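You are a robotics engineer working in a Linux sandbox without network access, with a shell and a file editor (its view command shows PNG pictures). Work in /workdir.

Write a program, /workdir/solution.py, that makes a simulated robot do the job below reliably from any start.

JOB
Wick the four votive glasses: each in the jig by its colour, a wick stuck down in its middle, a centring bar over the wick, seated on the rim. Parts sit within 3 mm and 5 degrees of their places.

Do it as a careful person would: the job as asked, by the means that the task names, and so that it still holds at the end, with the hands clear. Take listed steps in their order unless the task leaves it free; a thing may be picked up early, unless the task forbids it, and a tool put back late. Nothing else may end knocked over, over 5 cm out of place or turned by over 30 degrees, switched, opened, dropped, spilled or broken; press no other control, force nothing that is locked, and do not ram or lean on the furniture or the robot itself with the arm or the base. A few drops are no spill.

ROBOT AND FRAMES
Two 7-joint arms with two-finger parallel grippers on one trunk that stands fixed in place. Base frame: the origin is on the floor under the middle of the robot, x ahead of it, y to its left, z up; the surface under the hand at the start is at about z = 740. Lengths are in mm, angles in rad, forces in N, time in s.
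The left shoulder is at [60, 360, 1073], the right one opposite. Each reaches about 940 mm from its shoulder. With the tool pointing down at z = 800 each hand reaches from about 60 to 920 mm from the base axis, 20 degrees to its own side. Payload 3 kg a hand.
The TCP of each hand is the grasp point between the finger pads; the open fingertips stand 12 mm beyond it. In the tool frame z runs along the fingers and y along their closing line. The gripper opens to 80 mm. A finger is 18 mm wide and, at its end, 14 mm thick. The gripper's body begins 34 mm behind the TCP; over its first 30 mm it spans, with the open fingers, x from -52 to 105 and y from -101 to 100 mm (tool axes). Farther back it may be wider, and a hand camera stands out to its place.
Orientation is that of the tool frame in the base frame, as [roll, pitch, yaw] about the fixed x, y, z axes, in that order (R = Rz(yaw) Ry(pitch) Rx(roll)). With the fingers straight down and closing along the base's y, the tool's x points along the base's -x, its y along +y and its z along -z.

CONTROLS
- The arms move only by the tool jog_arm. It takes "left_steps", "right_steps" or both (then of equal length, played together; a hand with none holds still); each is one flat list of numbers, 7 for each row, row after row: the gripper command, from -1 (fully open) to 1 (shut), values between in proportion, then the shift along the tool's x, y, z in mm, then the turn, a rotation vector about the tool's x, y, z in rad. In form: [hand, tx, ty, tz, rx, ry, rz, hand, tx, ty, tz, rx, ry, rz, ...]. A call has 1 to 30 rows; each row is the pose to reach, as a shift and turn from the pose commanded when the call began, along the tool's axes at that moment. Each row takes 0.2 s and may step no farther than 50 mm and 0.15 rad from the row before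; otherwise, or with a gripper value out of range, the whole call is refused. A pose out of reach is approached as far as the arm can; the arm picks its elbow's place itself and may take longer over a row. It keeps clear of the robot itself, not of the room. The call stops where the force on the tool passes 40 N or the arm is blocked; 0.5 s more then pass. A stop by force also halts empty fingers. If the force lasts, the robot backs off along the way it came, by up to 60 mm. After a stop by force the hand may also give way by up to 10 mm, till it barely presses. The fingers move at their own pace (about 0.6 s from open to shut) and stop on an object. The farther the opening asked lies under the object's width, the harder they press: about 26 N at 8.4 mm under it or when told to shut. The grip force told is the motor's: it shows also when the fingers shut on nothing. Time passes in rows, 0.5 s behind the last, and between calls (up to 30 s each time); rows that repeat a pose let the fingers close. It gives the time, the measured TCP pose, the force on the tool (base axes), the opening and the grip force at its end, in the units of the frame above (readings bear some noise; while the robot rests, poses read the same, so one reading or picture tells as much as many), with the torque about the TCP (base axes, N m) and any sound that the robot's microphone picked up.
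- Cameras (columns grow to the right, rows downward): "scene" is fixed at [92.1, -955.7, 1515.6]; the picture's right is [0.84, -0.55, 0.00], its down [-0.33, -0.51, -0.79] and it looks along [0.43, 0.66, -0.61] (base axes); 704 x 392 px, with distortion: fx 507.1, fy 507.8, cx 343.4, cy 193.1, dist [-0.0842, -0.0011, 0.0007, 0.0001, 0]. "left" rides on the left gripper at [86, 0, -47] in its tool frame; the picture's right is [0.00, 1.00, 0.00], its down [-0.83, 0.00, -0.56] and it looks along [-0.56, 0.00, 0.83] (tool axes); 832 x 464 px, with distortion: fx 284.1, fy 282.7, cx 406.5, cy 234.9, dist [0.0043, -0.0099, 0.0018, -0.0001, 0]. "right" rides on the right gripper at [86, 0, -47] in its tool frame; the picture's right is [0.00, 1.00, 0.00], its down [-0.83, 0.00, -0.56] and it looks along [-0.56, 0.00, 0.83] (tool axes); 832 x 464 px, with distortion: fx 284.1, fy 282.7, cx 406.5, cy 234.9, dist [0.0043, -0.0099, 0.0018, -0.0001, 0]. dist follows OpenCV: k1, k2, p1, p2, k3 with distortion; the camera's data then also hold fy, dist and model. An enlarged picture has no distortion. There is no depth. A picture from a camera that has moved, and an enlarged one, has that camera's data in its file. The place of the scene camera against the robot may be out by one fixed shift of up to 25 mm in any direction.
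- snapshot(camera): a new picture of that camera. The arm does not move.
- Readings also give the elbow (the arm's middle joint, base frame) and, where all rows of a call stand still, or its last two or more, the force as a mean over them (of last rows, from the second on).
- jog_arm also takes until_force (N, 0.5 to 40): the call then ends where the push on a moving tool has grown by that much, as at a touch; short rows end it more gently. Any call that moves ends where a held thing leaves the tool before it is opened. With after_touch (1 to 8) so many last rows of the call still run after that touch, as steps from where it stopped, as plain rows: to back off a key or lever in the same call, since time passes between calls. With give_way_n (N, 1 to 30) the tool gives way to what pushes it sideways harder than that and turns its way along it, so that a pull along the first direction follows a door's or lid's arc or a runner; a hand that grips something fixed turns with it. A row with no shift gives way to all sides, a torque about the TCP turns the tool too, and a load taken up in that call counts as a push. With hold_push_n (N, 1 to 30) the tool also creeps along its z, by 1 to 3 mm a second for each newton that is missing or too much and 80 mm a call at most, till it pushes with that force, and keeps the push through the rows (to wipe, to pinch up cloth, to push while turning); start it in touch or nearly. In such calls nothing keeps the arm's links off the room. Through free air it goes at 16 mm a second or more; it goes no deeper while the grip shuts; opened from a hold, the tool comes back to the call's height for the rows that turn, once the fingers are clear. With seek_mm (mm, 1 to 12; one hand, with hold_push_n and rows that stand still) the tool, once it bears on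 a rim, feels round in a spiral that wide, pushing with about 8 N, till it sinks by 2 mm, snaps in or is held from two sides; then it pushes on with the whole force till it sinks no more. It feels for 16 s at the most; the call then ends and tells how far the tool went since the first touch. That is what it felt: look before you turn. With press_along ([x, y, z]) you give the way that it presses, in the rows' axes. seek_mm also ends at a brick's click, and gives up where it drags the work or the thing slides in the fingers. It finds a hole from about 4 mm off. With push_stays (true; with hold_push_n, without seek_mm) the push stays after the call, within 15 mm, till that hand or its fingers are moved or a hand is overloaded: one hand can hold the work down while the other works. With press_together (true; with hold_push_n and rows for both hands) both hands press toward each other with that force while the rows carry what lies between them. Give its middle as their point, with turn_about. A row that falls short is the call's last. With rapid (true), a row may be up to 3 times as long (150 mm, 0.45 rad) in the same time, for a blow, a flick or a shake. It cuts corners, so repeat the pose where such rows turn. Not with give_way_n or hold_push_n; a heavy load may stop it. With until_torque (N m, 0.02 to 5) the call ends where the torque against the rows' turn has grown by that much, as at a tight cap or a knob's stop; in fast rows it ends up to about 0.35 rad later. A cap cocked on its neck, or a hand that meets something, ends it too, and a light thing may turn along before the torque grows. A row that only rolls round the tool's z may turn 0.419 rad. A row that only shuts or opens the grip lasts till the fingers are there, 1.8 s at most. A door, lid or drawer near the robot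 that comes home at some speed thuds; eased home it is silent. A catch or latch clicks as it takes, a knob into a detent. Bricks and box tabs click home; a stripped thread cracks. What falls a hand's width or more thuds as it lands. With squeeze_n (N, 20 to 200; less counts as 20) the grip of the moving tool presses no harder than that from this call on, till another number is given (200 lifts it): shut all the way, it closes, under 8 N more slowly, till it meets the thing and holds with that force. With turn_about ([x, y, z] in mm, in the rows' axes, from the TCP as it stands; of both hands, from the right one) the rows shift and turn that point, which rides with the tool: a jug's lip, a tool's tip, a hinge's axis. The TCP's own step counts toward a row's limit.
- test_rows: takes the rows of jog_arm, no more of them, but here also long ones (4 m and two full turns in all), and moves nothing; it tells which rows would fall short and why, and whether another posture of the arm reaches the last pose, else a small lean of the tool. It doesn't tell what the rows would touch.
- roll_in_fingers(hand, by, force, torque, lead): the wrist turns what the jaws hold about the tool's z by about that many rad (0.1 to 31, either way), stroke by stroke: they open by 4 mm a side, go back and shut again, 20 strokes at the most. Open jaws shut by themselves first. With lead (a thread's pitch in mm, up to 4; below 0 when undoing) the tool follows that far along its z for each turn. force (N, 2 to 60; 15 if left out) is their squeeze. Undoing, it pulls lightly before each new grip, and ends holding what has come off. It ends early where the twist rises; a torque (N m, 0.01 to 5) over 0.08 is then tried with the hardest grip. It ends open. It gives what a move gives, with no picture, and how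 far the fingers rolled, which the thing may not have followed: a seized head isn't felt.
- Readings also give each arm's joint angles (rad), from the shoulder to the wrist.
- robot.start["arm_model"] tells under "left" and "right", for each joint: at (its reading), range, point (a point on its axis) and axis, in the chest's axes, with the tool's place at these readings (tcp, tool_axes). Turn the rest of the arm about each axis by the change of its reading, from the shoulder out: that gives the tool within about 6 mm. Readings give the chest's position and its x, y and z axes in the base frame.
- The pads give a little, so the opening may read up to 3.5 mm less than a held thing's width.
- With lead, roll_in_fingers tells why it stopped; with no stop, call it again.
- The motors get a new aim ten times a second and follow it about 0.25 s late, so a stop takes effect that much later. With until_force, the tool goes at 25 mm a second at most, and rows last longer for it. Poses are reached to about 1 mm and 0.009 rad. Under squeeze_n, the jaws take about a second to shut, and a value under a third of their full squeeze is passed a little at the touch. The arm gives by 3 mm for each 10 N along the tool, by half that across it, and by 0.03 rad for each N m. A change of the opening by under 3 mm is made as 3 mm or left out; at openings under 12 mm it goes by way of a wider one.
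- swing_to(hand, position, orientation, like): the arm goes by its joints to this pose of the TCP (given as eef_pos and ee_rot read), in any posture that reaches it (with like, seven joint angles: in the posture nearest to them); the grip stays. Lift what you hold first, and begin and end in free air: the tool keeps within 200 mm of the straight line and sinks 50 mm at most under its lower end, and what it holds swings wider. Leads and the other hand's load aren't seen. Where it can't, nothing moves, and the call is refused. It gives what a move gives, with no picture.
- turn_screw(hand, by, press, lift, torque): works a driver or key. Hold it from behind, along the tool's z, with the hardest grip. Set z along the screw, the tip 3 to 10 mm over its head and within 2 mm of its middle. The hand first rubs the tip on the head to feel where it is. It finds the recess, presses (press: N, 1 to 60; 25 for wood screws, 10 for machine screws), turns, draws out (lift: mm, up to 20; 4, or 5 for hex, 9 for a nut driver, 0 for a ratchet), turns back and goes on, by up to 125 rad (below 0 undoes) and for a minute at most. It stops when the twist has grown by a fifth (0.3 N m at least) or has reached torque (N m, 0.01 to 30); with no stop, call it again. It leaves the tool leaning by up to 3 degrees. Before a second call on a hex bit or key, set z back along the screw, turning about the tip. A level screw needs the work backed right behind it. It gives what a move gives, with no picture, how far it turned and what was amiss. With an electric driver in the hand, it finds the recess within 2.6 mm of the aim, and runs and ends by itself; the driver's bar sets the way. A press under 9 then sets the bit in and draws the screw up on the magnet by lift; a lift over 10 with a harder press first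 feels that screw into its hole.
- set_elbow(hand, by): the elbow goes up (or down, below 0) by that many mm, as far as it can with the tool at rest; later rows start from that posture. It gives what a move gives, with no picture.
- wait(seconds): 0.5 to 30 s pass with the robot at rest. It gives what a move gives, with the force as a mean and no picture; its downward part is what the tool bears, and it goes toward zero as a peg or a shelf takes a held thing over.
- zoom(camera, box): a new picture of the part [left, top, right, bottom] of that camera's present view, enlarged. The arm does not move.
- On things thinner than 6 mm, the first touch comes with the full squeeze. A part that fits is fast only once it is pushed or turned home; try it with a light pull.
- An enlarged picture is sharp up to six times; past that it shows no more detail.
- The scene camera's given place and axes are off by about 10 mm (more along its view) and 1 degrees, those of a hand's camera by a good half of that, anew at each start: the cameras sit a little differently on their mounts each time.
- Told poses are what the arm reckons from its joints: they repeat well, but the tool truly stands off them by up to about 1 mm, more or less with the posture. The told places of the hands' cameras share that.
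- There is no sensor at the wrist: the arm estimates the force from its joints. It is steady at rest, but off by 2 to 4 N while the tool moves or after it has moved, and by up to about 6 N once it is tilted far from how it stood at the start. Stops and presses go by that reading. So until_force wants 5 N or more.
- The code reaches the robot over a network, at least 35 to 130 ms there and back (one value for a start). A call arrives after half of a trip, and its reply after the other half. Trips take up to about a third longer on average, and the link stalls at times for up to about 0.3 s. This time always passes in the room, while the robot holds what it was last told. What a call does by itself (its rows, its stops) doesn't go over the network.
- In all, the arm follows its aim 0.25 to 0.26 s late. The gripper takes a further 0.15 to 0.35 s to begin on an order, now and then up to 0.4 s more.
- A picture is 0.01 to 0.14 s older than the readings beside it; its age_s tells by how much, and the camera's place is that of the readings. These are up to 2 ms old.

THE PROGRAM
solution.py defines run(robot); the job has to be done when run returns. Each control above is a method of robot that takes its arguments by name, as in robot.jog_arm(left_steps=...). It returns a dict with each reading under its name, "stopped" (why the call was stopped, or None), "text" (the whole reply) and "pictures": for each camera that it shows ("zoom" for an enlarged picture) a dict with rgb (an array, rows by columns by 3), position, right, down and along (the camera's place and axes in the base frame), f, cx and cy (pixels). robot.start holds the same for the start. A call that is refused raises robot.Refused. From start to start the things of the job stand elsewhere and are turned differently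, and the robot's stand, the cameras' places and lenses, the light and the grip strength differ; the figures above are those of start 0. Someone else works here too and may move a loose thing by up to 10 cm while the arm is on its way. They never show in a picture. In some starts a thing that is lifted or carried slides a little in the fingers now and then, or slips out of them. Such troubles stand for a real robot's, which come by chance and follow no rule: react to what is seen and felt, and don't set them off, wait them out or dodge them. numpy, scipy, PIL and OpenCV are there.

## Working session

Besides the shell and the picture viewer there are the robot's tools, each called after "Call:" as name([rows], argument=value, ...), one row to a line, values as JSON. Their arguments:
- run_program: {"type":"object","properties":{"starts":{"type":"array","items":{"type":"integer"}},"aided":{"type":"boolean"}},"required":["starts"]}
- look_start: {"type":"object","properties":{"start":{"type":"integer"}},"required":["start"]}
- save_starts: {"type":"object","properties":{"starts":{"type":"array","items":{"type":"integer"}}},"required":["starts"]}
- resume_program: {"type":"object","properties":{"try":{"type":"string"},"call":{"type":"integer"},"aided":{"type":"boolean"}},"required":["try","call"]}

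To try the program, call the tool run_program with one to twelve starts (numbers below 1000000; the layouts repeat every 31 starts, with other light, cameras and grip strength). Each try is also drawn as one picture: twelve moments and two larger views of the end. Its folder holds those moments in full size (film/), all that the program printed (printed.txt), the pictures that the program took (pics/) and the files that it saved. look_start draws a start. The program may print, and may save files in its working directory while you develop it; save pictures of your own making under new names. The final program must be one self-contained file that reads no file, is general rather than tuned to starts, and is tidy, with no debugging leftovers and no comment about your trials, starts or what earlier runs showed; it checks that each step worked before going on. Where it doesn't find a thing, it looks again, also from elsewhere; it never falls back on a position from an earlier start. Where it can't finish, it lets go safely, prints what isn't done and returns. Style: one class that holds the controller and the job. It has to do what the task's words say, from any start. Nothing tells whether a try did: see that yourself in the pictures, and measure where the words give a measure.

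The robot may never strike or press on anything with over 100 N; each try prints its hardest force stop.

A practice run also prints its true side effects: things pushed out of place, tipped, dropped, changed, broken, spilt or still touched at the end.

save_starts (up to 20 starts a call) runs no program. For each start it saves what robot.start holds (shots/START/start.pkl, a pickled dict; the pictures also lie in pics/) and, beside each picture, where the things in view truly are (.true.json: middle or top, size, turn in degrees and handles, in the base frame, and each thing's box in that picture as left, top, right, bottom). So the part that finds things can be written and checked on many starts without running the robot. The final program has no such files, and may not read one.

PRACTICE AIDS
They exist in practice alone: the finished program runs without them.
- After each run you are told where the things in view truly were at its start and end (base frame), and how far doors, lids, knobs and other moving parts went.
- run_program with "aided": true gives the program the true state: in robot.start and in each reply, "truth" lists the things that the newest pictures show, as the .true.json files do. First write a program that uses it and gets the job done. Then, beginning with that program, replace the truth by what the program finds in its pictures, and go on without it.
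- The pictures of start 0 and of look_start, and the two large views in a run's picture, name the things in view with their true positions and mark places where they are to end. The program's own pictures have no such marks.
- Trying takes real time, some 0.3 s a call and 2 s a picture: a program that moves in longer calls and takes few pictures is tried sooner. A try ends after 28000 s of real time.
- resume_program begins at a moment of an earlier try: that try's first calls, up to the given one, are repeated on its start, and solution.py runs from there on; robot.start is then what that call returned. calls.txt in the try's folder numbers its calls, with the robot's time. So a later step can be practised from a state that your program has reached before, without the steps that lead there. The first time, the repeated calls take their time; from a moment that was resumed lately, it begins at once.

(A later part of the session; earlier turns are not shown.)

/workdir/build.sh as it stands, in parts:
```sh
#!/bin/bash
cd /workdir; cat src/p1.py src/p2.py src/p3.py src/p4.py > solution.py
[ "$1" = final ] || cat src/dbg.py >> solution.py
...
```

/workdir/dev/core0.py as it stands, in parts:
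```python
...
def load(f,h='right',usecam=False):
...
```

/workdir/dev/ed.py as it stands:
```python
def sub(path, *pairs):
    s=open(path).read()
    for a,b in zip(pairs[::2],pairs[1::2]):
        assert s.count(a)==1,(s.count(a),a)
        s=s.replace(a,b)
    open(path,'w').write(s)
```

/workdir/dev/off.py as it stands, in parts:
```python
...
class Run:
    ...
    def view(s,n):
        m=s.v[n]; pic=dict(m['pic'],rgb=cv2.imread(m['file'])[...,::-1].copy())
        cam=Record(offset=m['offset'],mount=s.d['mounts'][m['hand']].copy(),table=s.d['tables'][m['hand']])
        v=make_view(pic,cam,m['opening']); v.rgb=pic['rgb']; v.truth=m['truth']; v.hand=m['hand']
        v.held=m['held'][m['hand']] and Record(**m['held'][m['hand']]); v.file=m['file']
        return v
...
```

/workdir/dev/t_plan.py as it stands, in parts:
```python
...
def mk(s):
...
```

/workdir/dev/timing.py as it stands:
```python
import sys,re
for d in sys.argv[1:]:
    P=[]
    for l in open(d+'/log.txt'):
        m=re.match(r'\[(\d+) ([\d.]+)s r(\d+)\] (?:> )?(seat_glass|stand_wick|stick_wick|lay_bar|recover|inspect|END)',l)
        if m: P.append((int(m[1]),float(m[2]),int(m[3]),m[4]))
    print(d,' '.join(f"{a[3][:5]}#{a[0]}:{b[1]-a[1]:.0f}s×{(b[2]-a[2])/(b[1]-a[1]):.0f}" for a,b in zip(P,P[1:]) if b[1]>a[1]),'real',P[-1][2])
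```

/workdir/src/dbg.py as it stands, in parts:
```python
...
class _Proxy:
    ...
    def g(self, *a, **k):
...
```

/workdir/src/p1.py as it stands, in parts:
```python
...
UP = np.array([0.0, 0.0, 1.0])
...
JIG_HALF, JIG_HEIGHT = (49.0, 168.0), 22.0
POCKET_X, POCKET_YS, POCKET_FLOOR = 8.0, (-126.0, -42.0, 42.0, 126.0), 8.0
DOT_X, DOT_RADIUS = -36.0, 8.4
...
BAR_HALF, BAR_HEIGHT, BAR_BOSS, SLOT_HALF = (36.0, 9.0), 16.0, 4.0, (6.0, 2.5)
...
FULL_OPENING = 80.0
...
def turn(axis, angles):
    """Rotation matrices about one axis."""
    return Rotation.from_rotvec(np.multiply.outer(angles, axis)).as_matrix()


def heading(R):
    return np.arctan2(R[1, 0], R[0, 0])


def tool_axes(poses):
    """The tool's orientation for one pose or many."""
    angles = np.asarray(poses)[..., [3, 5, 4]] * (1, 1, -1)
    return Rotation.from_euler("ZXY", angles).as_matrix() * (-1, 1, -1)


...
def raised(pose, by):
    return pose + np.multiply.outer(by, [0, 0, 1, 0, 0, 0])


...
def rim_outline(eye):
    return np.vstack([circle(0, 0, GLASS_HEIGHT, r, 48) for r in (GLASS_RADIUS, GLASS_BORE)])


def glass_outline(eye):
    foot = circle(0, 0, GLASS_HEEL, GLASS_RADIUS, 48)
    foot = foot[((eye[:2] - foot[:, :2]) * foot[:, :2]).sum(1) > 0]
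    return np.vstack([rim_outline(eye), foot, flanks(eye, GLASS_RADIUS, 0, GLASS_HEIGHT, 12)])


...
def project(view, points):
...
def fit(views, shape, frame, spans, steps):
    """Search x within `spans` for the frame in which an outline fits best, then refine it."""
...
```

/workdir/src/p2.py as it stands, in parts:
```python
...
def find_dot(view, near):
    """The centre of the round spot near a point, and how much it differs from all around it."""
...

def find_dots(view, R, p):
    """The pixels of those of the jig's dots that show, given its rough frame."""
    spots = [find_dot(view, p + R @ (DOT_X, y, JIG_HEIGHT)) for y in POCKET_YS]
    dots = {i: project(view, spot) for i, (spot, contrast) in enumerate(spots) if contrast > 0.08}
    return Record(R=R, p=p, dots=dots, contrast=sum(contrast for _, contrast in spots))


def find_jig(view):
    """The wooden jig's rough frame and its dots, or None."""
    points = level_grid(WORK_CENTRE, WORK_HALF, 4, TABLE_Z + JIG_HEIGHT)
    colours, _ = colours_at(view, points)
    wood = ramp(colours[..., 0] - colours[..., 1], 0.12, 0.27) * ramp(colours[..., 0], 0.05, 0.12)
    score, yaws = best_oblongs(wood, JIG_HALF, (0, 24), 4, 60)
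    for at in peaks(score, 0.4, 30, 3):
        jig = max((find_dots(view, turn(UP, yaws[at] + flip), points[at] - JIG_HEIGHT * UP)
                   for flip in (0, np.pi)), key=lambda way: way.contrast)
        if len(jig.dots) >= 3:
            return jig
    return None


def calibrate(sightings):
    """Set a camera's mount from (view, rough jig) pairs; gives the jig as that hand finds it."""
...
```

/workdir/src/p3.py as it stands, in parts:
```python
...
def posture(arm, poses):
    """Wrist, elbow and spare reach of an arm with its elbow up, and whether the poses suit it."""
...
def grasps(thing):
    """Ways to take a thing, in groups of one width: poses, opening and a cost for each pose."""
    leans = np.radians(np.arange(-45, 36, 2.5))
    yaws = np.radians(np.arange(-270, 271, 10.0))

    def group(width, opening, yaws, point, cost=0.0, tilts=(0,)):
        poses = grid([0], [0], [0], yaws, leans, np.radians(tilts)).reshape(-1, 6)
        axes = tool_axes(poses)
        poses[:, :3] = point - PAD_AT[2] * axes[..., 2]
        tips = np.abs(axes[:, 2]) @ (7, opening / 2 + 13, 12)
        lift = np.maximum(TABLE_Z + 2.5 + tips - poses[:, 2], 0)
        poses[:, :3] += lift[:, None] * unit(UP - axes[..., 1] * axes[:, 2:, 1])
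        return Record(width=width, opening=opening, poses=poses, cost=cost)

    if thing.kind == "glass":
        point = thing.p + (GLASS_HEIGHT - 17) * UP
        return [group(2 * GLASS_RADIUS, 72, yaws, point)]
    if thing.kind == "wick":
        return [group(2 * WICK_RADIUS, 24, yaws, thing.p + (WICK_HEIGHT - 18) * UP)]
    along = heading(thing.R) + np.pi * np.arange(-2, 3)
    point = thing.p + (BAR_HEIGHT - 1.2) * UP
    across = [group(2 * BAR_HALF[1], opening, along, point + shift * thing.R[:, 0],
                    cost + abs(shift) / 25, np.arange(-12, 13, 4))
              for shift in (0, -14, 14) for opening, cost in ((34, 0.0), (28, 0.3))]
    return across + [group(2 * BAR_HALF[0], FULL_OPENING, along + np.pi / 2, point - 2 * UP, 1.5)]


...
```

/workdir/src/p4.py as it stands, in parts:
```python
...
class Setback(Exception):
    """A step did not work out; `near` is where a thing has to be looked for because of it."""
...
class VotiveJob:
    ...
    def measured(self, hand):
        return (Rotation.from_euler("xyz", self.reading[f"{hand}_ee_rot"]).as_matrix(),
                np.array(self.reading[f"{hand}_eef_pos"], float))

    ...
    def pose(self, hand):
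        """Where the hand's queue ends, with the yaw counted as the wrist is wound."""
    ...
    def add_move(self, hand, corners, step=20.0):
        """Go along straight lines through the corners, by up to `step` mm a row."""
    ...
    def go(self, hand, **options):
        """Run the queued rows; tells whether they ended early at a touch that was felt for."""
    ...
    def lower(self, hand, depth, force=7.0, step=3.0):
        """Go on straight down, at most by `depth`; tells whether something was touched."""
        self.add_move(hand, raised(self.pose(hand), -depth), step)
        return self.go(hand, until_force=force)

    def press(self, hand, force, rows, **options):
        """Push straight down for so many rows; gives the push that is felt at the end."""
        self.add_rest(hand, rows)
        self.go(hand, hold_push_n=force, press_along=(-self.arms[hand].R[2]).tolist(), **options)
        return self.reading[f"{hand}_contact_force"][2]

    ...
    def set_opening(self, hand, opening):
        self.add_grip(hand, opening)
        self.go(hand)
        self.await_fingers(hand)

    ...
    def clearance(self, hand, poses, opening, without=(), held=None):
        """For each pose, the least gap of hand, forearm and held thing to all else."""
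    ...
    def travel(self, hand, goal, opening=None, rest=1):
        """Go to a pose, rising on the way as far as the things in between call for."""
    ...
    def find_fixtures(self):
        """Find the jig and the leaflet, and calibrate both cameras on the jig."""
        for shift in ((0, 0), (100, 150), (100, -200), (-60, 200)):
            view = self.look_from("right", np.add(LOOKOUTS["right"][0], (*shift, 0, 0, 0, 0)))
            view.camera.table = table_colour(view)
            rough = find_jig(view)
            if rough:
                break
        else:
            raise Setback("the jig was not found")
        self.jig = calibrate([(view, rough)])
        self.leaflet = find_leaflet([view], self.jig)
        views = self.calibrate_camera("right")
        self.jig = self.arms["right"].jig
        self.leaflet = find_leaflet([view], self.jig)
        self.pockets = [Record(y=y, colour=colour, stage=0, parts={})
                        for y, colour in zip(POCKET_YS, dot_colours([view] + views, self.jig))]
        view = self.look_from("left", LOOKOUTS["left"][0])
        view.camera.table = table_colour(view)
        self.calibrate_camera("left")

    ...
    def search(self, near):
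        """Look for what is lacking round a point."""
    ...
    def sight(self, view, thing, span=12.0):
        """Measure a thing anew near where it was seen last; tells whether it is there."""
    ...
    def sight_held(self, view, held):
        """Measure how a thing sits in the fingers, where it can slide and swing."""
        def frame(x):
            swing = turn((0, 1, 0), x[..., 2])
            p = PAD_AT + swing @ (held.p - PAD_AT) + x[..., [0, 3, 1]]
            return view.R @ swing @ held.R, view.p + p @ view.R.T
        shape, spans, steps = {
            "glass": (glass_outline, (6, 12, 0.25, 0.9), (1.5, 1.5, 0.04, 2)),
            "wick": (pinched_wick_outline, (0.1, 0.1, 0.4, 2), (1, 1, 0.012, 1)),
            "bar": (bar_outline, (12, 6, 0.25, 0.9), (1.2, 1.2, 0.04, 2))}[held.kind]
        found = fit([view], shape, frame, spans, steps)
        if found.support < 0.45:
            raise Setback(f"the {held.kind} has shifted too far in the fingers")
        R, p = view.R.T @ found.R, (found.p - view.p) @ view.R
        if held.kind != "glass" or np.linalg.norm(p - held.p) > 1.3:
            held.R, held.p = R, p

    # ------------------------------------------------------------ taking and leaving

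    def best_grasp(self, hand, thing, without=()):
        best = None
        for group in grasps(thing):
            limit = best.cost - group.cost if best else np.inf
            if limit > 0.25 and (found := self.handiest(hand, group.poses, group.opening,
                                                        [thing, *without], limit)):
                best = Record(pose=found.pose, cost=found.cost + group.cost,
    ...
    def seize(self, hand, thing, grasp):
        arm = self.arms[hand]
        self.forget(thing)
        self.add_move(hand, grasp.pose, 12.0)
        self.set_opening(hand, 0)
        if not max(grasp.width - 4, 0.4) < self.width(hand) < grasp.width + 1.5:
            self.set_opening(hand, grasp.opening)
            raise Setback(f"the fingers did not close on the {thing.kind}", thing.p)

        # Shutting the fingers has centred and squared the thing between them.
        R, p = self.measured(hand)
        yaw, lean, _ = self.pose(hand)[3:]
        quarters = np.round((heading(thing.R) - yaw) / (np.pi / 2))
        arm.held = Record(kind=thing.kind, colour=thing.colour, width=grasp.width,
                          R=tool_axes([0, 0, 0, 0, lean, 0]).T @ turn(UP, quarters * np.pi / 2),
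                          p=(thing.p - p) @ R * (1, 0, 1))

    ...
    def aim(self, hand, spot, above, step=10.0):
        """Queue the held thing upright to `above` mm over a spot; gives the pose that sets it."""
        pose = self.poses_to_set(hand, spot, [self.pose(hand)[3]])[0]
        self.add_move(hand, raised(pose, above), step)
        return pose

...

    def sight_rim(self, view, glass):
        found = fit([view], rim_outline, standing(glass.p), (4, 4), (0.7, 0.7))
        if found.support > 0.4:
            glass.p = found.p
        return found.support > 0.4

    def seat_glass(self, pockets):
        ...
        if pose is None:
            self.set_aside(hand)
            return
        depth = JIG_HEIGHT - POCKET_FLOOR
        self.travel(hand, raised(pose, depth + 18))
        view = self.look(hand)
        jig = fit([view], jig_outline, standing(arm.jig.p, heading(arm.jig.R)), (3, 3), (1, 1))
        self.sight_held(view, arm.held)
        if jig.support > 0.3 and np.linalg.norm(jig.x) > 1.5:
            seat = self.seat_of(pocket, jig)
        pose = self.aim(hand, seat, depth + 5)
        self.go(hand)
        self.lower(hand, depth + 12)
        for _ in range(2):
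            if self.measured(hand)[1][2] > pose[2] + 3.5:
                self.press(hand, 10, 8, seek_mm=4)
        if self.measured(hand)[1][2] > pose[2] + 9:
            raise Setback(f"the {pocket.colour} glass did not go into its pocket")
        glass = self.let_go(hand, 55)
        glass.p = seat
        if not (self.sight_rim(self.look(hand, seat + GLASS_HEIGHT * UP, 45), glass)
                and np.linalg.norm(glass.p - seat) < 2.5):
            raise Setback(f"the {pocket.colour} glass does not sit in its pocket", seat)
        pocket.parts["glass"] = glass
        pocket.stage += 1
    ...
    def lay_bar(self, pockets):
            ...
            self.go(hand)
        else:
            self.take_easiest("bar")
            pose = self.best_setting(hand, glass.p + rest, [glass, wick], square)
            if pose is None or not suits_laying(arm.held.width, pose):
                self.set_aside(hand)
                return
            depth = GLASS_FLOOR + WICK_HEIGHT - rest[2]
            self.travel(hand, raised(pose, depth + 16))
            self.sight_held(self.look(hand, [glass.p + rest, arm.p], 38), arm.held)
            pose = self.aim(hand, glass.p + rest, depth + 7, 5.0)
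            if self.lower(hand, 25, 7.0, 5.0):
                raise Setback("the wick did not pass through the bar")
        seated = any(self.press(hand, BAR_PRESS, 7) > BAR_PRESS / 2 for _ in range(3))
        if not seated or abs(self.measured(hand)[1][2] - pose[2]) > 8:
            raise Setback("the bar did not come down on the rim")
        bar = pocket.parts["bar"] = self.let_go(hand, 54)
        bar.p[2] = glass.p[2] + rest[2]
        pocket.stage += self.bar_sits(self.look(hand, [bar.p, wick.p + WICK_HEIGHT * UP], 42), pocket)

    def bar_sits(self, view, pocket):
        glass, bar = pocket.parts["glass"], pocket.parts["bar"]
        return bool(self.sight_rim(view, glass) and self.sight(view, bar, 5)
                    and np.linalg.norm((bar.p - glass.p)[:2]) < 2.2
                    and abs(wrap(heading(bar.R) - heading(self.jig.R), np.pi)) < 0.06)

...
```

View /tmp/o.png

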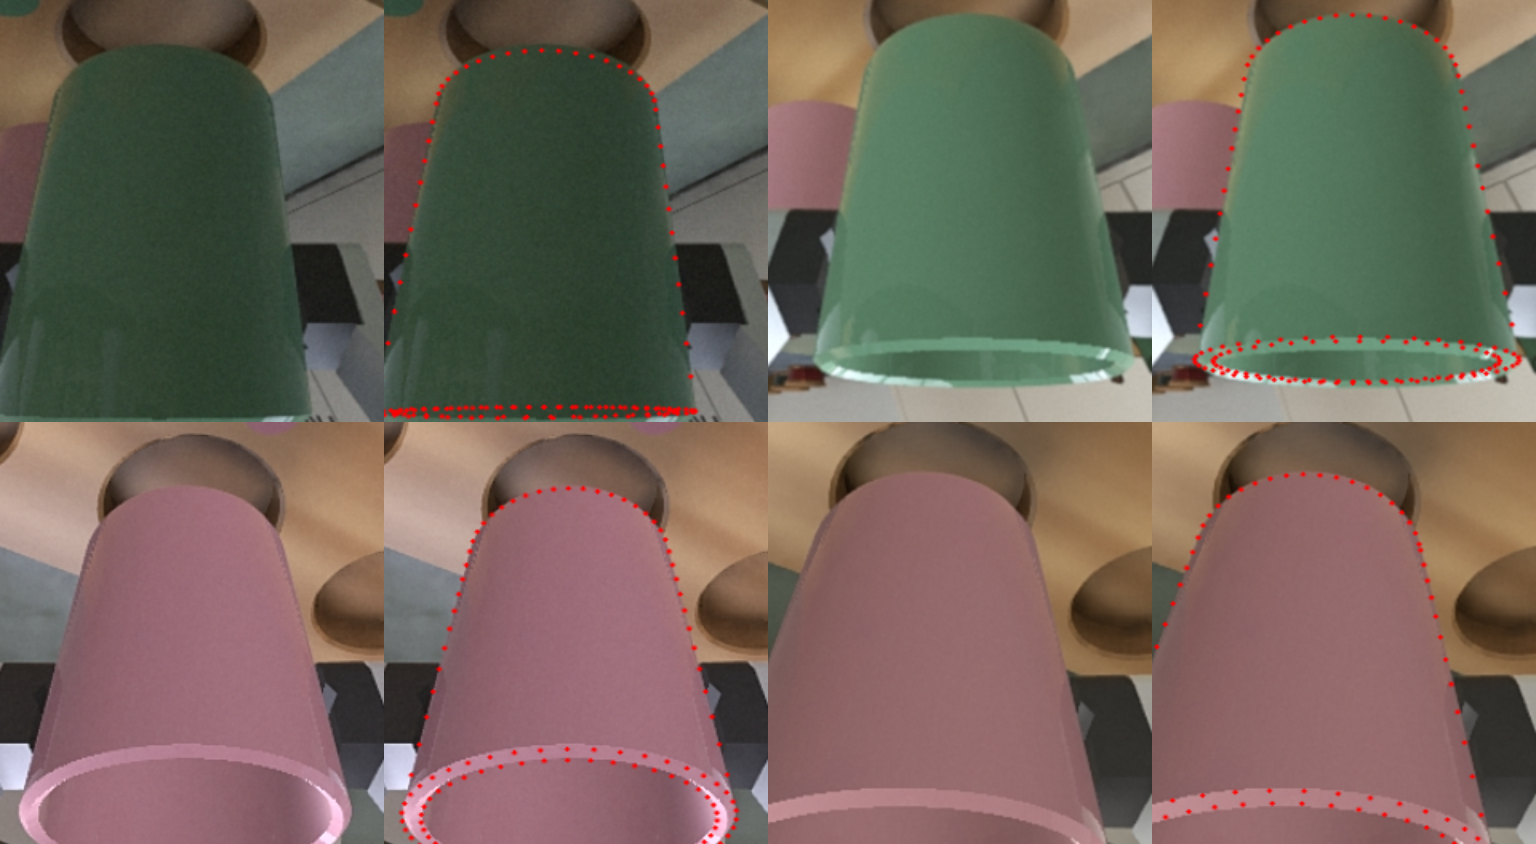

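```bash
cd /workdir; for s in 7 14 27; do grep -B4 -A14 "SETBACK" runs/018_start$s/log.txt | grep -v " jog " | head -12| cut -c1-170; done; cat > dev/moved.py <<'EOF'
import sys,glob,pickle,numpy as np
for d in sorted(sum([glob.glob(f'/workdir/runs/{int(a):03d}_*') for a in sys.argv[1:]],[])):
    D=pickle.load(open(d+'/dbg.pkl','rb')); last={}; out=[]; touched=set()
    for v in D['views']:
        for h in v['held'].values():
            if h: touched.add(h['colour'])
        for t in v['truth'] or []:
            if 'glass' in t['name']:
                c=t['name'].split()[0]
                if c in last and c not in touched and np.linalg.norm(np.subtract(last[c][1],t['centre']))>3: out.append(f"{c} {last[c]} -> {v['n']} {t['centre']}")
                last[c]=(v['n'],t['centre'])
    if out: print(d[-12:],*out)
EOF
python3 dev/moved.py 18 17 12 11
```

```text
[76 118.1s r169]  fit sight glass x [-1.77  3.09] p [705.46 165.72 740.  ] tilt 0.0 yaw 0.0 sup 0.09 ERR [ 47.46 -18.28   0.  ] truetilt 0
[76 118.1s r169] SETBACK pick a glass is no longer where it was seen
[76 118.1s r169] > recover a glass is no longer where it was seen
[77 119.5s r170] > search [707.23 162.63 740.  ]
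[79 121.6s r174] > survey
[79 121.6s r174] found bar[ 632.98 -710.33  740.  ]2.05 bar[ 626.63 -631.9   740.  ]1.80 bar[ 898.67 -573.34  740.  ]1.71 bar[ 584.27 -533.84  740.  ]1.71 blueglass[544.8
[79 121.6s r174] > seat_glass [blue green]
[79 121.6s r174] > pick left greenglass[656.6  183.73 740.  ]
[81 123.7s r177]  fit sight glass x [ 1.48 -0.3 ] p [658.08 183.42 740.  ] tilt 0.0 yaw 0.0 sup 0.89 ERR [ 0.08 -0.58  0.  ] truetilt 0
[82 126.8s r180] picked [658.29 183.51 787.65  -0.52  -0.     0.  ] held [ 0.27 -0.   47.3 ] w 53.5
[86 153.9s r232]  fit sight glass x [-3.82  6.68] p [549.11  22.02 740.  ] tilt 0.0 yaw 0.0 sup 0.01 ERR [-58.89 -70.98   0.  ] truetilt 0
[86 153.9s r232] SETBACK pick a glass is no longer where it was seen
[86 153.9s r232] > recover a glass is no longer where it was seen
[87 155.2s r233] > search [552.94  15.35 740.  ]
[89 157.6s r237] > survey
[89 157.6s r237] found bar[ 590.   -588.04  740.  ]2.42 bar[ 688.39 -626.46  740.  ]2.17 bar[ 836.98 -458.32  740.  ]1.71 bar[ 844.35 -616.34  740.  ]1.40 greenglass[852.
[89 157.6s r237] > seat_glass [blue green]
[89 157.6s r237] > pick right blueglass[608.72  91.41 740.  ]
[91 160.1s r240]  fit sight glass x [-1.35  1.65] p [607.37  93.06 740.  ] tilt 0.0 yaw 0.0 sup 0.86 ERR [-0.63  0.06  0.  ] truetilt 0
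[92 163.1s r243] picked [607.54  93.23 788.2    1.05  -0.     0.  ] held [ 0.46 -0.   48.4 ] w 53.8
[103 173.6s r244]  fit sight glass x [ 2.32 -8.67] p [891.96  36.26 740.  ] tilt 0.0 yaw 0.0 sup 0.10 ERR [-64.04  19.26   0.  ] truetilt 0
[103 173.6s r244] SETBACK pick a glass is no longer where it was seen
[103 173.6s r244] > recover a glass is no longer where it was seen
[104 175.0s r246] > search [889.64  44.93 740.  ]
[110 182.8s r257] > survey
[110 182.8s r257] found bar[ 623.02 -621.32  740.  ]1.98 bar[ 684.35 -817.79  740.  ]1.83 bar[ 636.13 -722.93  740.  ]1.77 bar[ 443.46 -499.72  740.  ]1.43 greenglass[978
[110 182.8s r257] > seat_glass [green]
[110 182.8s r257] SETBACK seat_glass no glass was found within reach
[110 182.8s r257] > recover no glass was found within reach
[110 182.8s r257] > survey
[110 182.8s r257] found bar[ 623.02 -621.32  740.  ]1.98 bar[ 684.35 -817.79  740.  ]1.83 bar[ 636.13 -722.93  740.  ]1.77 bar[ 443.46 -499.72  740.  ]1.43 greenglass[978
[110 182.8s r257] > seat_glass [green]
s/011_start0 green (60, [735.0, 197.0, 771.0]) -> 65 [711.0, 143.0, 771.0]
s/012_start1 blue (84, [524.0, 130.0, 771.0]) -> 97 [482.0, 17.0, 771.0]
/012_start20 blue (50, [541.0, 135.0, 771.0]) -> 63 [504.0, -14.0, 771.0]
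s/012_start6 blue (82, [539.0, 173.0, 771.0]) -> 95 [482.0, -12.0, 771.0]
s/017_start6 blue (91, [539.0, 173.0, 771.0]) -> 98 [496.0, -1.0, 771.0]
/018_start12 blue (72, [789.0, 311.0, 771.0]) -> 84 [533.0, 16.0, 771.0] yellow (98, [805.0, 106.0, 771.0]) -> 110 [533.0, 17.0, 771.0]
/018_start14 blue (75, [670.0, 166.0, 771.0]) -> 86 [608.0, 93.0, 771.0]
/018_start15 blue (74, [539.0, 125.0, 771.0]) -> 85 [502.0, -14.0, 771.0]
/018_start19 blue (72, [548.0, 207.0, 771.0]) -> 83 [483.0, 6.0, 771.0]
/018_start27 green (98, [890.0, 46.0, 771.0]) -> 103 [956.0, 17.0, 771.0] green (103, [956.0, 17.0, 771.0]) -> 107 [980.0, 6.0, 771.0]
s/018_start5 blue (62, [455.0, 189.0, 771.0]) -> 73 [463.0, 6.0, 771.0] yellow (88, [687.0, 136.0, 771.0]) -> 99 [483.0, 6.0, 771.0]
s/018_start6 blue (86, [539.0, 173.0, 771.0]) -> 97 [502.0, -13.0, 771.0]
s/018_start7 green (71, [708.0, 162.0, 771.0]) -> 76 [658.0, 184.0, 771.0] blue (93, [546.0, 240.0, 771.0]) -> 104 [503.0, 17.0, 771.0]
```

```bash
cd /workdir; python3 dev/timing.py runs/018_start0 runs/018_start12 | sed 's/×[0-9]*//g'; awk '/> lay_bar/{n++} n==2' runs/018_start0/log.txt | cut -c1-150;  grep -h -A1 "hold_push_n': 11" runs/018*/log.txt | grep hold_push | awk '{print $9,$10,$11,$13,$14,$15}' | tr -d '[],' | awk '{printf "%s|%s,%s,%s  ", $3,$4,$5,$6}'; echo; grep -h "sight bar" runs/018*/log.txt | grep " 806" | sed 's/.*sup //' | sort | head -8; grep -h "sight_rim" runs/018*/log.txt | sed 's/.*sup //' | sort | head -8
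```

```text
runs/018_start0 seat_#44:25s seat_#56:16s seat_#68:20s seat_#82:25s stick#96:20s stick#110:18s stick#123:17s stick#135:17s lay_b#147:20s lay_b#160:22s lay_b#173:20s lay_b#186:19s inspe#199:2s real 438
runs/018_start12 seat_#45:26s seat_#57:18s seat_#69:17s seat_#79:22s seat_#93:24s seat_#105:44s stick#131:28s stick#148:20s stick#161:20s stick#174:18s lay_b#186:18s lay_b#198:20s lay_b#210:19s lay_b#222:18s inspe#234:2s real 557
[160 243.1s r342] > lay_bar [yellow blue pink]
[160 243.1s r342] > pick right bar[ 605.92 -614.43  740.  ]
[161 246.3s r344]   jog right 8  [610.5, -481.2, 872.7] F [0.0, -0.6, 0.2] w 33.8 0.1 q [-0.42  0.35  0.2   2.17 -0.12  0.63  0.53]
[162 249.0s r346]   jog right 7  [605.9, -615.0, 796.1] F [0.5, -0.3, 0.5] w 33.8 0.1 q [-0.51  0.59  0.07  2.   -0.07  0.55  0.53]
[163 249.0s r347]  fit sight bar x [ 0.95 -0.35  0.  ] p [ 606.86 -614.78  740.  ] tilt 0.0 yaw -52.5 sup 0.97 ERR [0.86 0.22 0.  ] truetilt 0 dyaw -0
[164 251.6s r349]   jog right 5  [607.0, -615.2, 757.9] F [-0.1, -0.7, 1.9] w 17.7 26.0 q [-0.52  0.69  0.08  1.97 -0.1   0.49  0.55]
[164 251.6s r349] picked [ 606.93 -614.99  757.85   -0.92   -0.      0.  ] held [ 0.39  0.   17.9 ] w 17.7
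[165 253.8s r354]   jog right 8  [610.8, -495.4, 871.5] F [0.1, -1.7, -0.3] w 17.7 26.5 q [-0.42  0.36  0.18  2.16 -0.11  0.63  0.48]
[166 256.0s r357]   jog right 8  [620.8, -209.9, 879.7] F [-0.6, -1.0, 0.6] w 17.7 26.2 q [-0.14  0.4   0.4   2.1  -0.24  0.69  0.43]
[167 256.0s r359]  fit sight_held bar x [-0.58 -0.35  0.    0.48] p [ 621.09 -209.8   861.55] tilt 0.3 yaw -0.2 sup 0.98 ERR [ 1.13  0.21 -0.45] truet
[168 258.1s r362]   jog right 7 {'until_force': 7.0} [620.6, -211.2, 845.3] F [-0.7, -1.1, 1.6] w 17.7 26.1 q [-0.11  0.47  0.37  2.11 -0.29  0.6   0.
[169 260.1s r366]   jog right 7 {'hold_push_n': 11.0} [620.8, -211.4, 827.5] F [0.3, 0.3, 2.3] w 17.7 26.1 q [-0.1   0.51  0.35  2.1  -0.31  0.57  0.4
[170 262.1s r369]   jog right 7 {'hold_push_n': 11.0} [621.2, -211.1, 823.7] F [-2.5, -1.4, 10.3] w 17.7 26.6 q [-0.09  0.52  0.34  2.1  -0.31  0.57  
[170 262.1s r369] > let_go right 54
[171 263.8s r371]   jog right 1  [621.0, -210.9, 823.7] F [-1.1, -1.0, 1.8] w 29.6 0.0 q [-0.09  0.52  0.34  2.1  -0.31  0.57  0.48]
[172 264.9s r372]   jog right 3  [620.6, -211.5, 872.5] F [0.0, -0.1, -0.2] w 29.6 0.1 q [-0.12  0.41  0.39  2.11 -0.25  0.66  0.43]
[173 264.9s r374]  fit sight_rim rim x [ 0.32 -0.11] p [ 620.98 -210.57  748.  ] tilt 0.0 yaw 0.0 sup 0.65 ERR [-0.02  0.43  0.  ] truetilt 0
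[173 264.9s r374]  fit sight bar x [-0.29  0.12 -0.01] p [ 621.14 -210.51  806.  ] tilt 0.0 yaw -0.5 sup 0.87 ERR [1.14 0.49 0.  ] truetilt 0 dyaw -0.
825.0|-0.7,-1.2,1.5  824.0|-4.5,-1.9,12.1  827.5|0.3,0.3,2.3  823.7|-2.5,-1.4,10.3  827.8|0.2,-0.7,1.5  823.6|-3.1,-1.0,12.2  829.9|-0.4,-1.1,0.7  824.0|-5.0,0.5,13.0  823.5|-4.4,-0.4,11.3  824.2|-3.7,-1.8,11.7  824.2|-5.1,-2.5,14.0  822.9|-3.3,-0.4,11.8  828.9|-1.4,-1.5,1.2  823.6|-1.9,-1.8,9.6  823.9|-1.6,-1.2,5.4  823.9|-3.7,-2.0,11.7  824.3|0.0,-1.7,2.4  824.1|-3.5,-2.6,10.6  828.1|-3.1,1.7,11.9  823.2|-0.7,-1.2,4.4  823.2|-1.4,-0.7,9.4  823.4|-3.3,-2.7,11.3  823.9|-2.9,-2.3,11.4  824.1|-0.8,-2.2,2.6  824.0|-4.7,-2.2,11.7  823.0|-0.5,-1.0,4.8  823.0|-2.7,-2.5,11.9  823.9|-0.7,-0.7,8.7  824.4|0.2,-1.3,3.6  824.3|-1.2,-1.5,10.6  823.4|-1.4,-0.3,3.3  823.3|-4.3,-0.6,11.3  823.9|-0.9,-2.3,9.4  825.1|-2.4,-2.9,12.4  823.1|-4.2,-2.2,13.3  823.3|-3.6,-4.2,15.2  823.2|-2.0,-2.3,11.6  823.5|-4.0,0.3,14.1  823.4|-5.2,0.4,13.9  823.0|-3.4,-1.2,13.8  823.5|-3.3,-2.9,13.4  822.7|0.2,3.3,2.7  822.6|-3.4,1.9,12.2  824.0|-0.7,0.7,6.8  823.8|-3.9,-2.1,13.2  831.7|0.4,-0.3,3.1  823.7|-1.9,-1.3,11.0  832.9|0.9,-1.6,0.0  825.3|-1.3,-0.9,10.7  824.7|0.1,-1.0,1.0  823.2|-3.0,0.1,12.4  823.2|-4.5,-2.2,12.5  823.9|-3.5,-2.6,12.8  823.3|-3.6,-0.9,13.1  824.4|-5.2,-0.4,10.3  
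0.82 ERR [-0.03 -0.16  0.  ] truetilt 0 dyaw -0.4
0.82 ERR [0.71 0.85 0.  ] truetilt 0 dyaw -0.3
0.84 ERR [-0.17  0.39  0.  ] truetilt 0 dyaw -0.1
0.84 ERR [-0.46  0.01  0.  ] truetilt 0 dyaw 0.1
0.84 ERR [1.39 0.59 0.  ] truetilt 0 dyaw -0.1
0.85 ERR [ 0.51 -0.94  0.  ] truetilt 0 dyaw -0.3
0.85 ERR [ 1.38 -0.99  0.  ] truetilt 0 dyaw -0.5
0.85 ERR [-0.35  0.06  0.  ] truetilt 0 dyaw -0.1
0.47 ERR [1.32 0.17 0.  ] truetilt 0
0.48 ERR [0.61 0.39 0.  ] truetilt 0
0.50 ERR [ 0.63 -0.16  0.  ] truetilt 0
0.51 ERR [ 1.7  -0.46  0.  ] truetilt 0
0.51 ERR [ 1.73 -0.51  0.  ] truetilt 0
0.51 ERR [-1.32  0.01  0.  ] truetilt 0
0.52 ERR [-0.5   0.55  0.  ] truetilt 0
0.52 ERR [1.36 0.82 0.  ] truetilt 0
```

```bash
cd /workdir; cat > /tmp/b.py <<'EOF'
import re,glob,numpy as np
A=[];B=[];T=[]
for f in sorted(glob.glob('runs/018*/log.txt')):
    rims=[]; phase=0; last=None
    for l in open(f):
        if '> lay_bar' in l: phase=1
        if '> inspect' in l: phase=2
        m=re.search(r'fit sight_rim rim x .* p \[(.*?)\]',l)
        if m:
            p=np.array(m[1].split(),float)[:2]
            if phase==0: rims.append(p)
            last=p
        m=re.search(r'fit sight bar x .* p \[(.*?)\]',l)
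        if m and float(m[1].split()[2])>800:
            p=np.array(m[1].split(),float)[:2]
            prev=[r for r in rims if np.linalg.norm(r-p)<10][-1]
            A.append(np.r_[phase,p-last,p-prev])
A=np.array(A)
for ph in (1,2):
    a=A[A[:,0]==ph]; print(ph,len(a),a[:,1:].mean(0).round(2),a[:,1:].std(0).round(2),np.hypot(a[:,1],a[:,2]).max(),np.hypot(a[:,3],a[:,4]).max())
EOF
python3 /tmp/b.py; grep -h "calib" runs/018*/log.txt | grep -v "calib \[.\]" | sed 's/.*jig//' | paste - - | cut -c1-120
```

```text
1 39 [ 0.41 -0.22  0.76 -0.05] [0.36 0.56 0.4  0.5 ] 1.4267795905464928 1.7942407865167396
2 36 [ 0.3  -0.19  1.08 -0.25] [0.4  0.58 0.74 0.66] 1.52082214607757 3.2170172520519986
 [ 613.13 -252.83  740.  ] -0.20 sup 0.93	 [ 612.42 -253.01  740.  ] -0.21 sup 0.93
 [ 662.75 -103.    740.  ] -0.30 sup 0.85	 [ 662.66 -102.96  740.  ] -0.28 sup 0.93
 [ 662.44 -204.08  740.  ] -0.56 sup 0.91	 [ 662.48 -203.33  740.  ] -0.42 sup 0.91
 [ 611.89 -253.87  740.  ] 0.07 sup 0.84	 [ 611.72 -254.12  740.  ] 0.29 sup 0.90
 [ 612.36 -203.1   740.  ] -0.05 sup 0.90	 [ 612.8  -203.45  740.  ] 0.28 sup 0.94
 [ 612.67 -153.89  740.  ] -0.73 sup 0.91	 [ 612.97 -152.85  740.  ] 0.01 sup 0.89
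 [ 612.34 -303.9   740.  ] -0.46 sup 0.95	 [ 613.  -302.6  740. ] 0.47 sup 0.93
 [ 613.51 -303.96  740.  ] -0.48 sup 0.94	 [ 612.66 -303.9   740.  ] -0.03 sup 0.89
 [ 612.76 -153.8   740.  ] -0.34 sup 0.90	 [ 612.93 -153.46  740.  ] -0.31 sup 0.88
 [ 612.19 -253.15  740.  ] -0.63 sup 0.93	 [ 613.11 -253.27  740.  ] 0.04 sup 0.90
 [ 613.45 -203.25  740.  ] -0.25 sup 0.92	 [ 613.11 -202.98  740.  ] 0.48 sup 0.92
```

```bash
cd /workdir; cat > /tmp/e3.py <<'EOF'
import sys; sys.path.insert(0,'dev')
from ed import sub
def between(f,a,b):
    s=open(f).read(); i=s.index(a); j=s.index(b,i) if b else len(s); return s[i:j]
sub('src/p1.py',
'''def glass_outline(eye):
''','''def bridged_rim_outline(eye):
    rim = rim_outline(eye)
    return rim[np.abs(rim[:, 1]) > BAR_HALF[1] + 3]


def glass_outline(eye):
''')
sub('src/p2.py',
between('src/p2.py','def find_dots(','def find_jig('),
'''def find_dots(view, R, p):
    """The pixels of the jig's dots, as far as they show and agree, given its rough frame."""
    expected = p + np.array([(DOT_X, y, JIG_HEIGHT) for y in POCKET_YS]) @ R.T
    spots, contrasts = map(np.array, zip(*[find_dot(view, point) for point in expected]))
    offsets = spots - expected
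    agree = (np.linalg.norm(offsets[:, None] - offsets, axis=2)
             < 4 + 0.07 * np.abs(np.subtract.outer(POCKET_YS, POCKET_YS)))
    groups = [list(group) for size in range(len(spots) + 1)
              for group in itertools.combinations(np.flatnonzero(contrasts > 0.06), size)
              if agree[np.ix_(group, group)].all()]
    best = max(groups, key=lambda group: contrasts[group].sum())
    return Record(R=R, p=p + offsets[best].sum(0) / max(len(best), 1), contrast=contrasts[best].sum(),
                  dots={i: project(view, spots[i]) for i in best})


''')
sub('src/p3.py',
'''np.arange(-45, 36, 2.5)''','''np.arange(-45, 46, 2.5)''',
'''    return across + [group(2 * BAR_HALF[0], FULL_OPENING, along + np.pi / 2, point - 2 * UP, 1.5)]
''','''    endwise = group(2 * BAR_HALF[0], FULL_OPENING, along + np.pi / 2, point - 2 * UP, 1.5)
    askew = [group(2 * BAR_HALF[1], opening, np.r_[along - skew, along + skew],
                   point + shift * thing.R[:, 0], 3 + skew)
             for shift in (0, -22, 22) for skew, opening in ((0.45, 48), (0.85, 70))]
    return across + [endwise] + askew
''')
P='src/p4.py'
sub(P,
'''        self.jig = calibrate([(view, rough)])
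        self.leaflet''','''        self.jig = rough
        self.leaflet''',
between(P,'        found = fit([view], shape, frame, spans, steps)\n','    # ------------------------------------------------------------ taking'),
'''        found = fit([view], shape, frame, spans, steps)
        if held.kind == "glass":
            unmoved = fit([view], shape, frame, (0.7, 0.7, 0.01, 0.7), (0.7, 0.7, 1, 0.7))
            if unmoved.support > max(found.support - 0.15, 0.3):
                return
        if found.support < 0.45:
            raise Setback(f"the {held.kind} has shifted too far in the fingers")
        held.R, held.p = view.R.T @ found.R, (found.p - view.p) @ view.R

''',
'''        self.add_move(hand, grasp.pose, 12.0)
        self.set_opening(hand, 0)
''','''        self.add_move(hand, grasp.pose, 12.0)
        if thing.kind == "glass" and self.go(hand, until_force=10):
            raise Setback("the fingers came down on something", thing.p)
        self.set_opening(hand, 0)
''',
'''        yaw, lean, _ = self.pose(hand)[3:]
        quarters = np.round((heading(thing.R) - yaw) / (np.pi / 2))
        arm.held = Record(kind=thing.kind, colour=thing.colour, width=grasp.width,
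                          R=tool_axes([0, 0, 0, 0, lean, 0]).T @ turn(UP, quarters * np.pi / 2),
''','''        crosswise = turn(UP, np.pi / 2 if grasp.width == 2 * BAR_HALF[0] else 0.0)
        arm.held = Record(kind=thing.kind, colour=thing.colour, width=grasp.width,
                          R=tool_axes(self.pose(hand) * (0, 0, 0, 0, 1, 0)).T @ crosswise,
''',
'''        if jig.support > 0.3 and np.linalg.norm(jig.x) > 1.5:
''','''        if jig.support > 0.3:
''',
'''        for _ in range(2):
            if self.measured(hand)[1][2] > pose[2] + 3.5:
                self.press(hand, 10, 8, seek_mm=4)
''','''        for feeling in ({}, {"seek_mm": 3}, {"seek_mm": 5}):
            if self.measured(hand)[1][2] > pose[2] + 3.5:
                self.press(hand, 12, 8, **feeling)
''',
'''    def sight_rim(self, view, glass):
        found = fit([view], rim_outline, standing''','''    def sight_rim(self, view, glass, shape=rim_outline):
        found = fit([view], shape, standing''',
'''        return bool(self.sight_rim(view, glass) and self.sight(view, bar, 5)
                    and np.linalg.norm((bar.p - glass.p)[:2]) < 2.2
''','''        self.sight_rim(view, glass, bridged_rim_outline)
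        return bool(self.sight(view, bar, 5) and np.linalg.norm((bar.p - glass.p)[:2]) < 2.2
''',
'''            self.travel(hand, raised(pose, depth + 16))
''','''            self.travel(hand, raised(pose, depth + 14))
''',
'''            pose = self.aim(hand, glass.p + rest, depth + 7, 5.0)
            if self.lower(hand, 25, 7.0, 5.0):
''','''            pose = self.aim(hand, glass.p + rest, depth + 8, 7.0)
            if self.lower(hand, depth, 7.0, 5.0) and arm.p[2] > pose[2] + 15:
''')
EOF
python3 /tmp/e3.py && ./build.sh && cat > /tmp/a.py <<'EOF'
src=open('dev/t_plan.py').read().split("if __name__")[0]; exec(src)
rng=np.random.default_rng(0)
for s in (6,7,12,15,19,24,26,27):
    job=mk(s); job.loose=[t for t in job.loose if t.kind!='glass']
    t=max([t for t in job.loose if t.kind=='bar'],key=lambda t:np.linalg.norm(t.p[:2]-(60,-360)))
    p,R=t.p.copy(),t.R; o=[]
    for k in range(10):
        t.p=p+np.r_[rng.normal(0,3.5,2),0]; t.R=R@turn(UP,rng.normal(0,.05))
        t0=time.time(); g=job.best_grasp('right',t)
        o.append('NONE' if g is None else f'w{g.width:.0f}/{g.opening:.0f}y{np.degrees(g.pose[3]):.0f}l{np.degrees(g.pose[4]):.0f}t{np.degrees(g.pose[5]):.0f}')
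    print(s,p,int(np.linalg.norm(p[:2]-(60,-360))),*o,'%.2f'%(time.time()-t0))
EOF
python3 /tmp/a.py
```

```text
6 [ 869. -598.  740.] 843 w72/80y-19l22t0 w72/80y-20l22t0 w72/80y-23l22t0 w72/80y-21l20t0 w18/34y65l0t-12 w72/80y-22l20t0 w72/80y-21l22t0 w72/80y-20l25t0 w72/80y-23l22t0 w72/80y-20l20t0 0.04
7 [ 898. -571.  740.] 864 w18/34y-16l28t0 w18/34y-15l28t0 w18/34y-14l28t0 w18/34y-12l28t0 w18/34y-15l28t0 w18/34y-10l28t0 w18/34y-15l28t0 w18/34y-14l28t0 w18/34y-15l28t0 w18/34y-18l28t0 0.04
12 [ 898. -533.  740.] 855 w18/34y18l28t0 w18/34y12l28t0 w18/34y15l28t0 w18/34y15l28t0 w18/34y18l28t0 w18/34y16l28t0 w18/34y14l28t0 w18/34y10l28t0 w18/34y15l28t0 w18/34y18l28t0 0.05
15 [ 894. -575.  740.] 861 w72/80y-2l25t0 w72/80y2l25t0 w72/80y-5l25t0 w72/80y2l25t0 w72/80y2l25t0 w72/80y1l25t0 w72/80y-3l25t0 w72/80y-0l25t0 w72/80y3l28t0 w72/80y2l25t0 0.04
19 [ 883. -566.  740.] 848 w18/34y-70l15t12 w18/34y-72l10t12 w18/34y-72l10t12 w18/34y-69l18t8 w18/34y-70l12t12 w18/34y-67l15t12 w18/34y-69l12t8 w18/34y-69l15t12 w18/34y-75l15t12 w18/34y-67l20t8 0.04
24 [ 816. -786.  740.] 867 w72/80y135l-32t0 w72/80y133l-32t0 w72/80y134l-32t0 w72/80y136l-32t0 w72/80y142l-32t0 w72/80y133l-32t0 w72/80y140l-32t0 w72/80y138l-32t0 w72/80y133l-32t0 w72/80y136l-32t0 0.05
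26 [ 851. -753.  740.] 883 NONE NONE w18/70y-177l-45t0 NONE NONE NONE w18/70y-180l-45t0 NONE NONE NONE 0.05
27 [ 686. -816.  740.] 774 w18/34y-37l0t0 w18/34y-33l0t0 w18/34y-37l0t0 w18/34y-41l0t0 w18/34y-36l0t0 w18/34y-35l0t0 w18/34y-37l0t0 w18/34y-30l0t0 w18/34y-40l0t0 w18/34y-38l0t0 0.02
```

```bash
cd /workdir; cat > /tmp/a.py <<'EOF'
src=open('dev/t_plan.py').read().split("if __name__")[0]; exec(src)
job=mk(26); job.loose=[t for t in job.loose if t.kind!='glass']
t=max([t for t in job.loose if t.kind=='bar'],key=lambda t:np.linalg.norm(t.p[:2]-(60,-360)))
a=job.arms['right']; print({k:v for k,v in vars(a).items() if k in 'shoulder upper fore bend crank hand roll_range'.split()}, job.robot.start['arm_model']['right']['range'])
print(job.leaflet.p,np.degrees(heading(job.leaflet.R)))
g=grasps(t)[6]; st=posture(a,g.poses); c=job.clearance('right',g.poses,g.opening,[t])
for i in np.flatnonzero(st.spare>-2): print(g.poses[i,:3],np.degrees(g.poses[i,3:5]),'%.1f'%st.spare[i],st.possible[i],'%.2f %.1f'%(st.roll[i],c[i]))
EOF
python3 /tmp/a.py; grep -A14 "> pick right bar\[ 89" runs/018_start15/log.txt | cut -c1-170
```

```text
{'shoulder': array([  60., -360., 1073.]), 'upper': np.float64(326.54503517891675), 'fore': np.float64(392.7485964328835), 'bend': np.float64(0.21180347162500307), 'crank': np.float64(87.98771846481532), 'hand': np.float64(207.03928), 'roll_range': [-3.64774, 2.07694]} [[-2.86234, 2.86234], [-1.72788, 1.72788], [-2.86234, 2.86234], [0.10472, 3.03687], [-2.86234, 2.86234], [-0.57596, 3.12414], [-3.64774, 2.07694]]
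[ 729.95 -304.63  740.  ] -0.6057558665734624
[ 849.35 -751.67  755.94] [-219.  -45.] -0.6 False 4.15 13.1
[ 849.42 -751.72  756.08] [-219.   -42.5] 3.5 False 3.86 -2.7
[ 849.5  -751.79  756.19] [-219.  -40.] 3.1 False 3.73 -5.5
[ 849.58 -751.85  756.28] [-219.   -37.5] 1.5 False 3.64 -8.7
[ 849.66 -751.92  756.34] [-219.  -35.] -0.8 False 3.57 -8.6
[ 849.66 -751.92  756.34] [-39.  35.] -0.8 False 0.43 -8.6
[ 849.58 -751.85  756.28] [-39.   37.5] 1.5 False 0.50 -10.4
[ 849.5  -751.79  756.19] [-39.  40.] 3.1 True 0.59 -15.4
[ 849.42 -751.72  756.08] [-39.   42.5] 3.5 True 0.72 -20.5
[ 849.35 -751.67  755.94] [-39.  45.] -0.6 False 1.01 -25.6
[ 849.35 -751.67  755.94] [141. -45.] -0.6 False -2.14 13.1
[ 849.42 -751.72  756.08] [141.  -42.5] 3.5 True -2.43 -2.7
[ 849.5  -751.79  756.19] [141. -40.] 3.1 True -2.55 -5.5
[ 849.58 -751.85  756.28] [141.  -37.5] 1.5 False -2.64 -8.7
[ 849.66 -751.92  756.34] [141. -35.] -0.8 False -2.72 -8.6
[ 849.66 -751.92  756.34] [321.  35.] -0.8 False -5.86 -8.6
[ 849.58 -751.85  756.28] [321.   37.5] 1.5 False -5.78 -10.4
[ 849.5  -751.79  756.19] [321.  40.] 3.1 False -5.70 -15.4
[ 849.42 -751.72  756.08] [321.   42.5] 3.5 False -5.57 -20.5
[ 849.35 -751.67  755.94] [321.  45.] -0.6 False -5.28 -25.6
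[ 849.35 -751.67  755.94] [501. -45.] -0.6 False -8.42 13.1
[ 849.42 -751.72  756.08] [501.  -42.5] 3.5 False -8.71 -2.7
[ 849.5  -751.79  756.19] [501. -40.] 3.1 False -8.84 -5.5
[ 849.58 -751.85  756.28] [501.  -37.5] 1.5 False -8.92 -8.7
[ 849.66 -751.92  756.34] [501. -35.] -0.8 False -9.00 -8.6
[105 176.7s r258] > pick right bar[ 892.09 -574.86  740.  ]
[106 178.9s r259]   jog right 7  [790.5, -503.0, 872.0] F [-0.8, -0.3, -0.4] w 79.7 0.0 q [-0.5   0.77  0.35  1.59 -0.22  0.58 -0.29]
[107 180.8s r261]   jog right 7  [890.2, -575.4, 794.1] F [-0.8, -0.2, 0.4] w 79.7 0.1 q [-0.4   1.29  0.26  0.88 -0.18  0.58 -0.23]
[108 180.8s r263]  fit sight bar x [ 0.63 -0.89 -0.  ] p [ 892.72 -575.75  740.  ] tilt 0.0 yaw -91.2 sup 0.64 ERR [-1.28 -0.75  0.  ] truetilt 0 dyaw -0.2
[109 183.9s r266]   jog right 5  [891.4, -575.9, 756.2] F [-1.0, -0.4, 0.0] w 71.4 23.7 q [-0.38  1.42  0.26  0.73 -0.17  0.59 -0.25]
[109 183.9s r266] picked [ 891.43 -575.81  756.27   -0.02    0.44    0.  ] held [ 5.68  0.   15.23] w 71.4
[109 183.9s r266] > set_aside right
[110 186.7s r269]   jog right 7  [829.2, -553.9, 863.4] F [-0.2, -0.9, -0.5] w 71.4 23.9 q [-0.62  0.93  0.45  1.44 -0.22  0.46 -0.45]
[111 188.6s r274]   jog right 7  [608.7, -477.7, 870.9] F [0.2, -0.5, 0.1] w 71.4 24.1 q [-1.34  0.66  1.03  2.24 -0.23  0.5  -1.31]
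[112 191.3s r278]   jog right 7  [481.5, -435.4, 780.6] F [-0.9, -1.8, -0.4] w 71.4 24.4 q [-1.42  0.72  0.95  2.5  -0.45  0.46 -1.68]
[113 193.1s r280]   jog right 6 {'until_force': 7.0} [482.1, -435.7, 762.9] F [-0.5, 0.4, 0.0] w 71.4 23.7 q [-1.37  0.75  0.89  2.48 -0.47  0.43 -1.67]
[114 194.4s r282]   jog right 5 {'until_force': 7.0} [481.8, -434.8, 756.9] F [-1.2, -1.7, 1.8] w 71.4 23.9 q [-1.35  0.76  0.87  2.48 -0.48  0.41 -1.67] TOUCH
[114 194.4s r282] > let_go right 48
[115 195.6s r283]   jog right 1  [481.8, -434.8, 756.9] F [-1.0, -1.6, 1.5] w 80.0 0.1 q [-1.35  0.76  0.87  2.48 -0.48  0.41 -1.67]
[116 196.8s r285]   jog right 3  [481.1, -434.7, 804.6] F [-0.7, -0.2, -0.2] w 80.0 0.1 q [-1.5   0.67  1.05  2.53 -0.41  0.5  -1.68]
```

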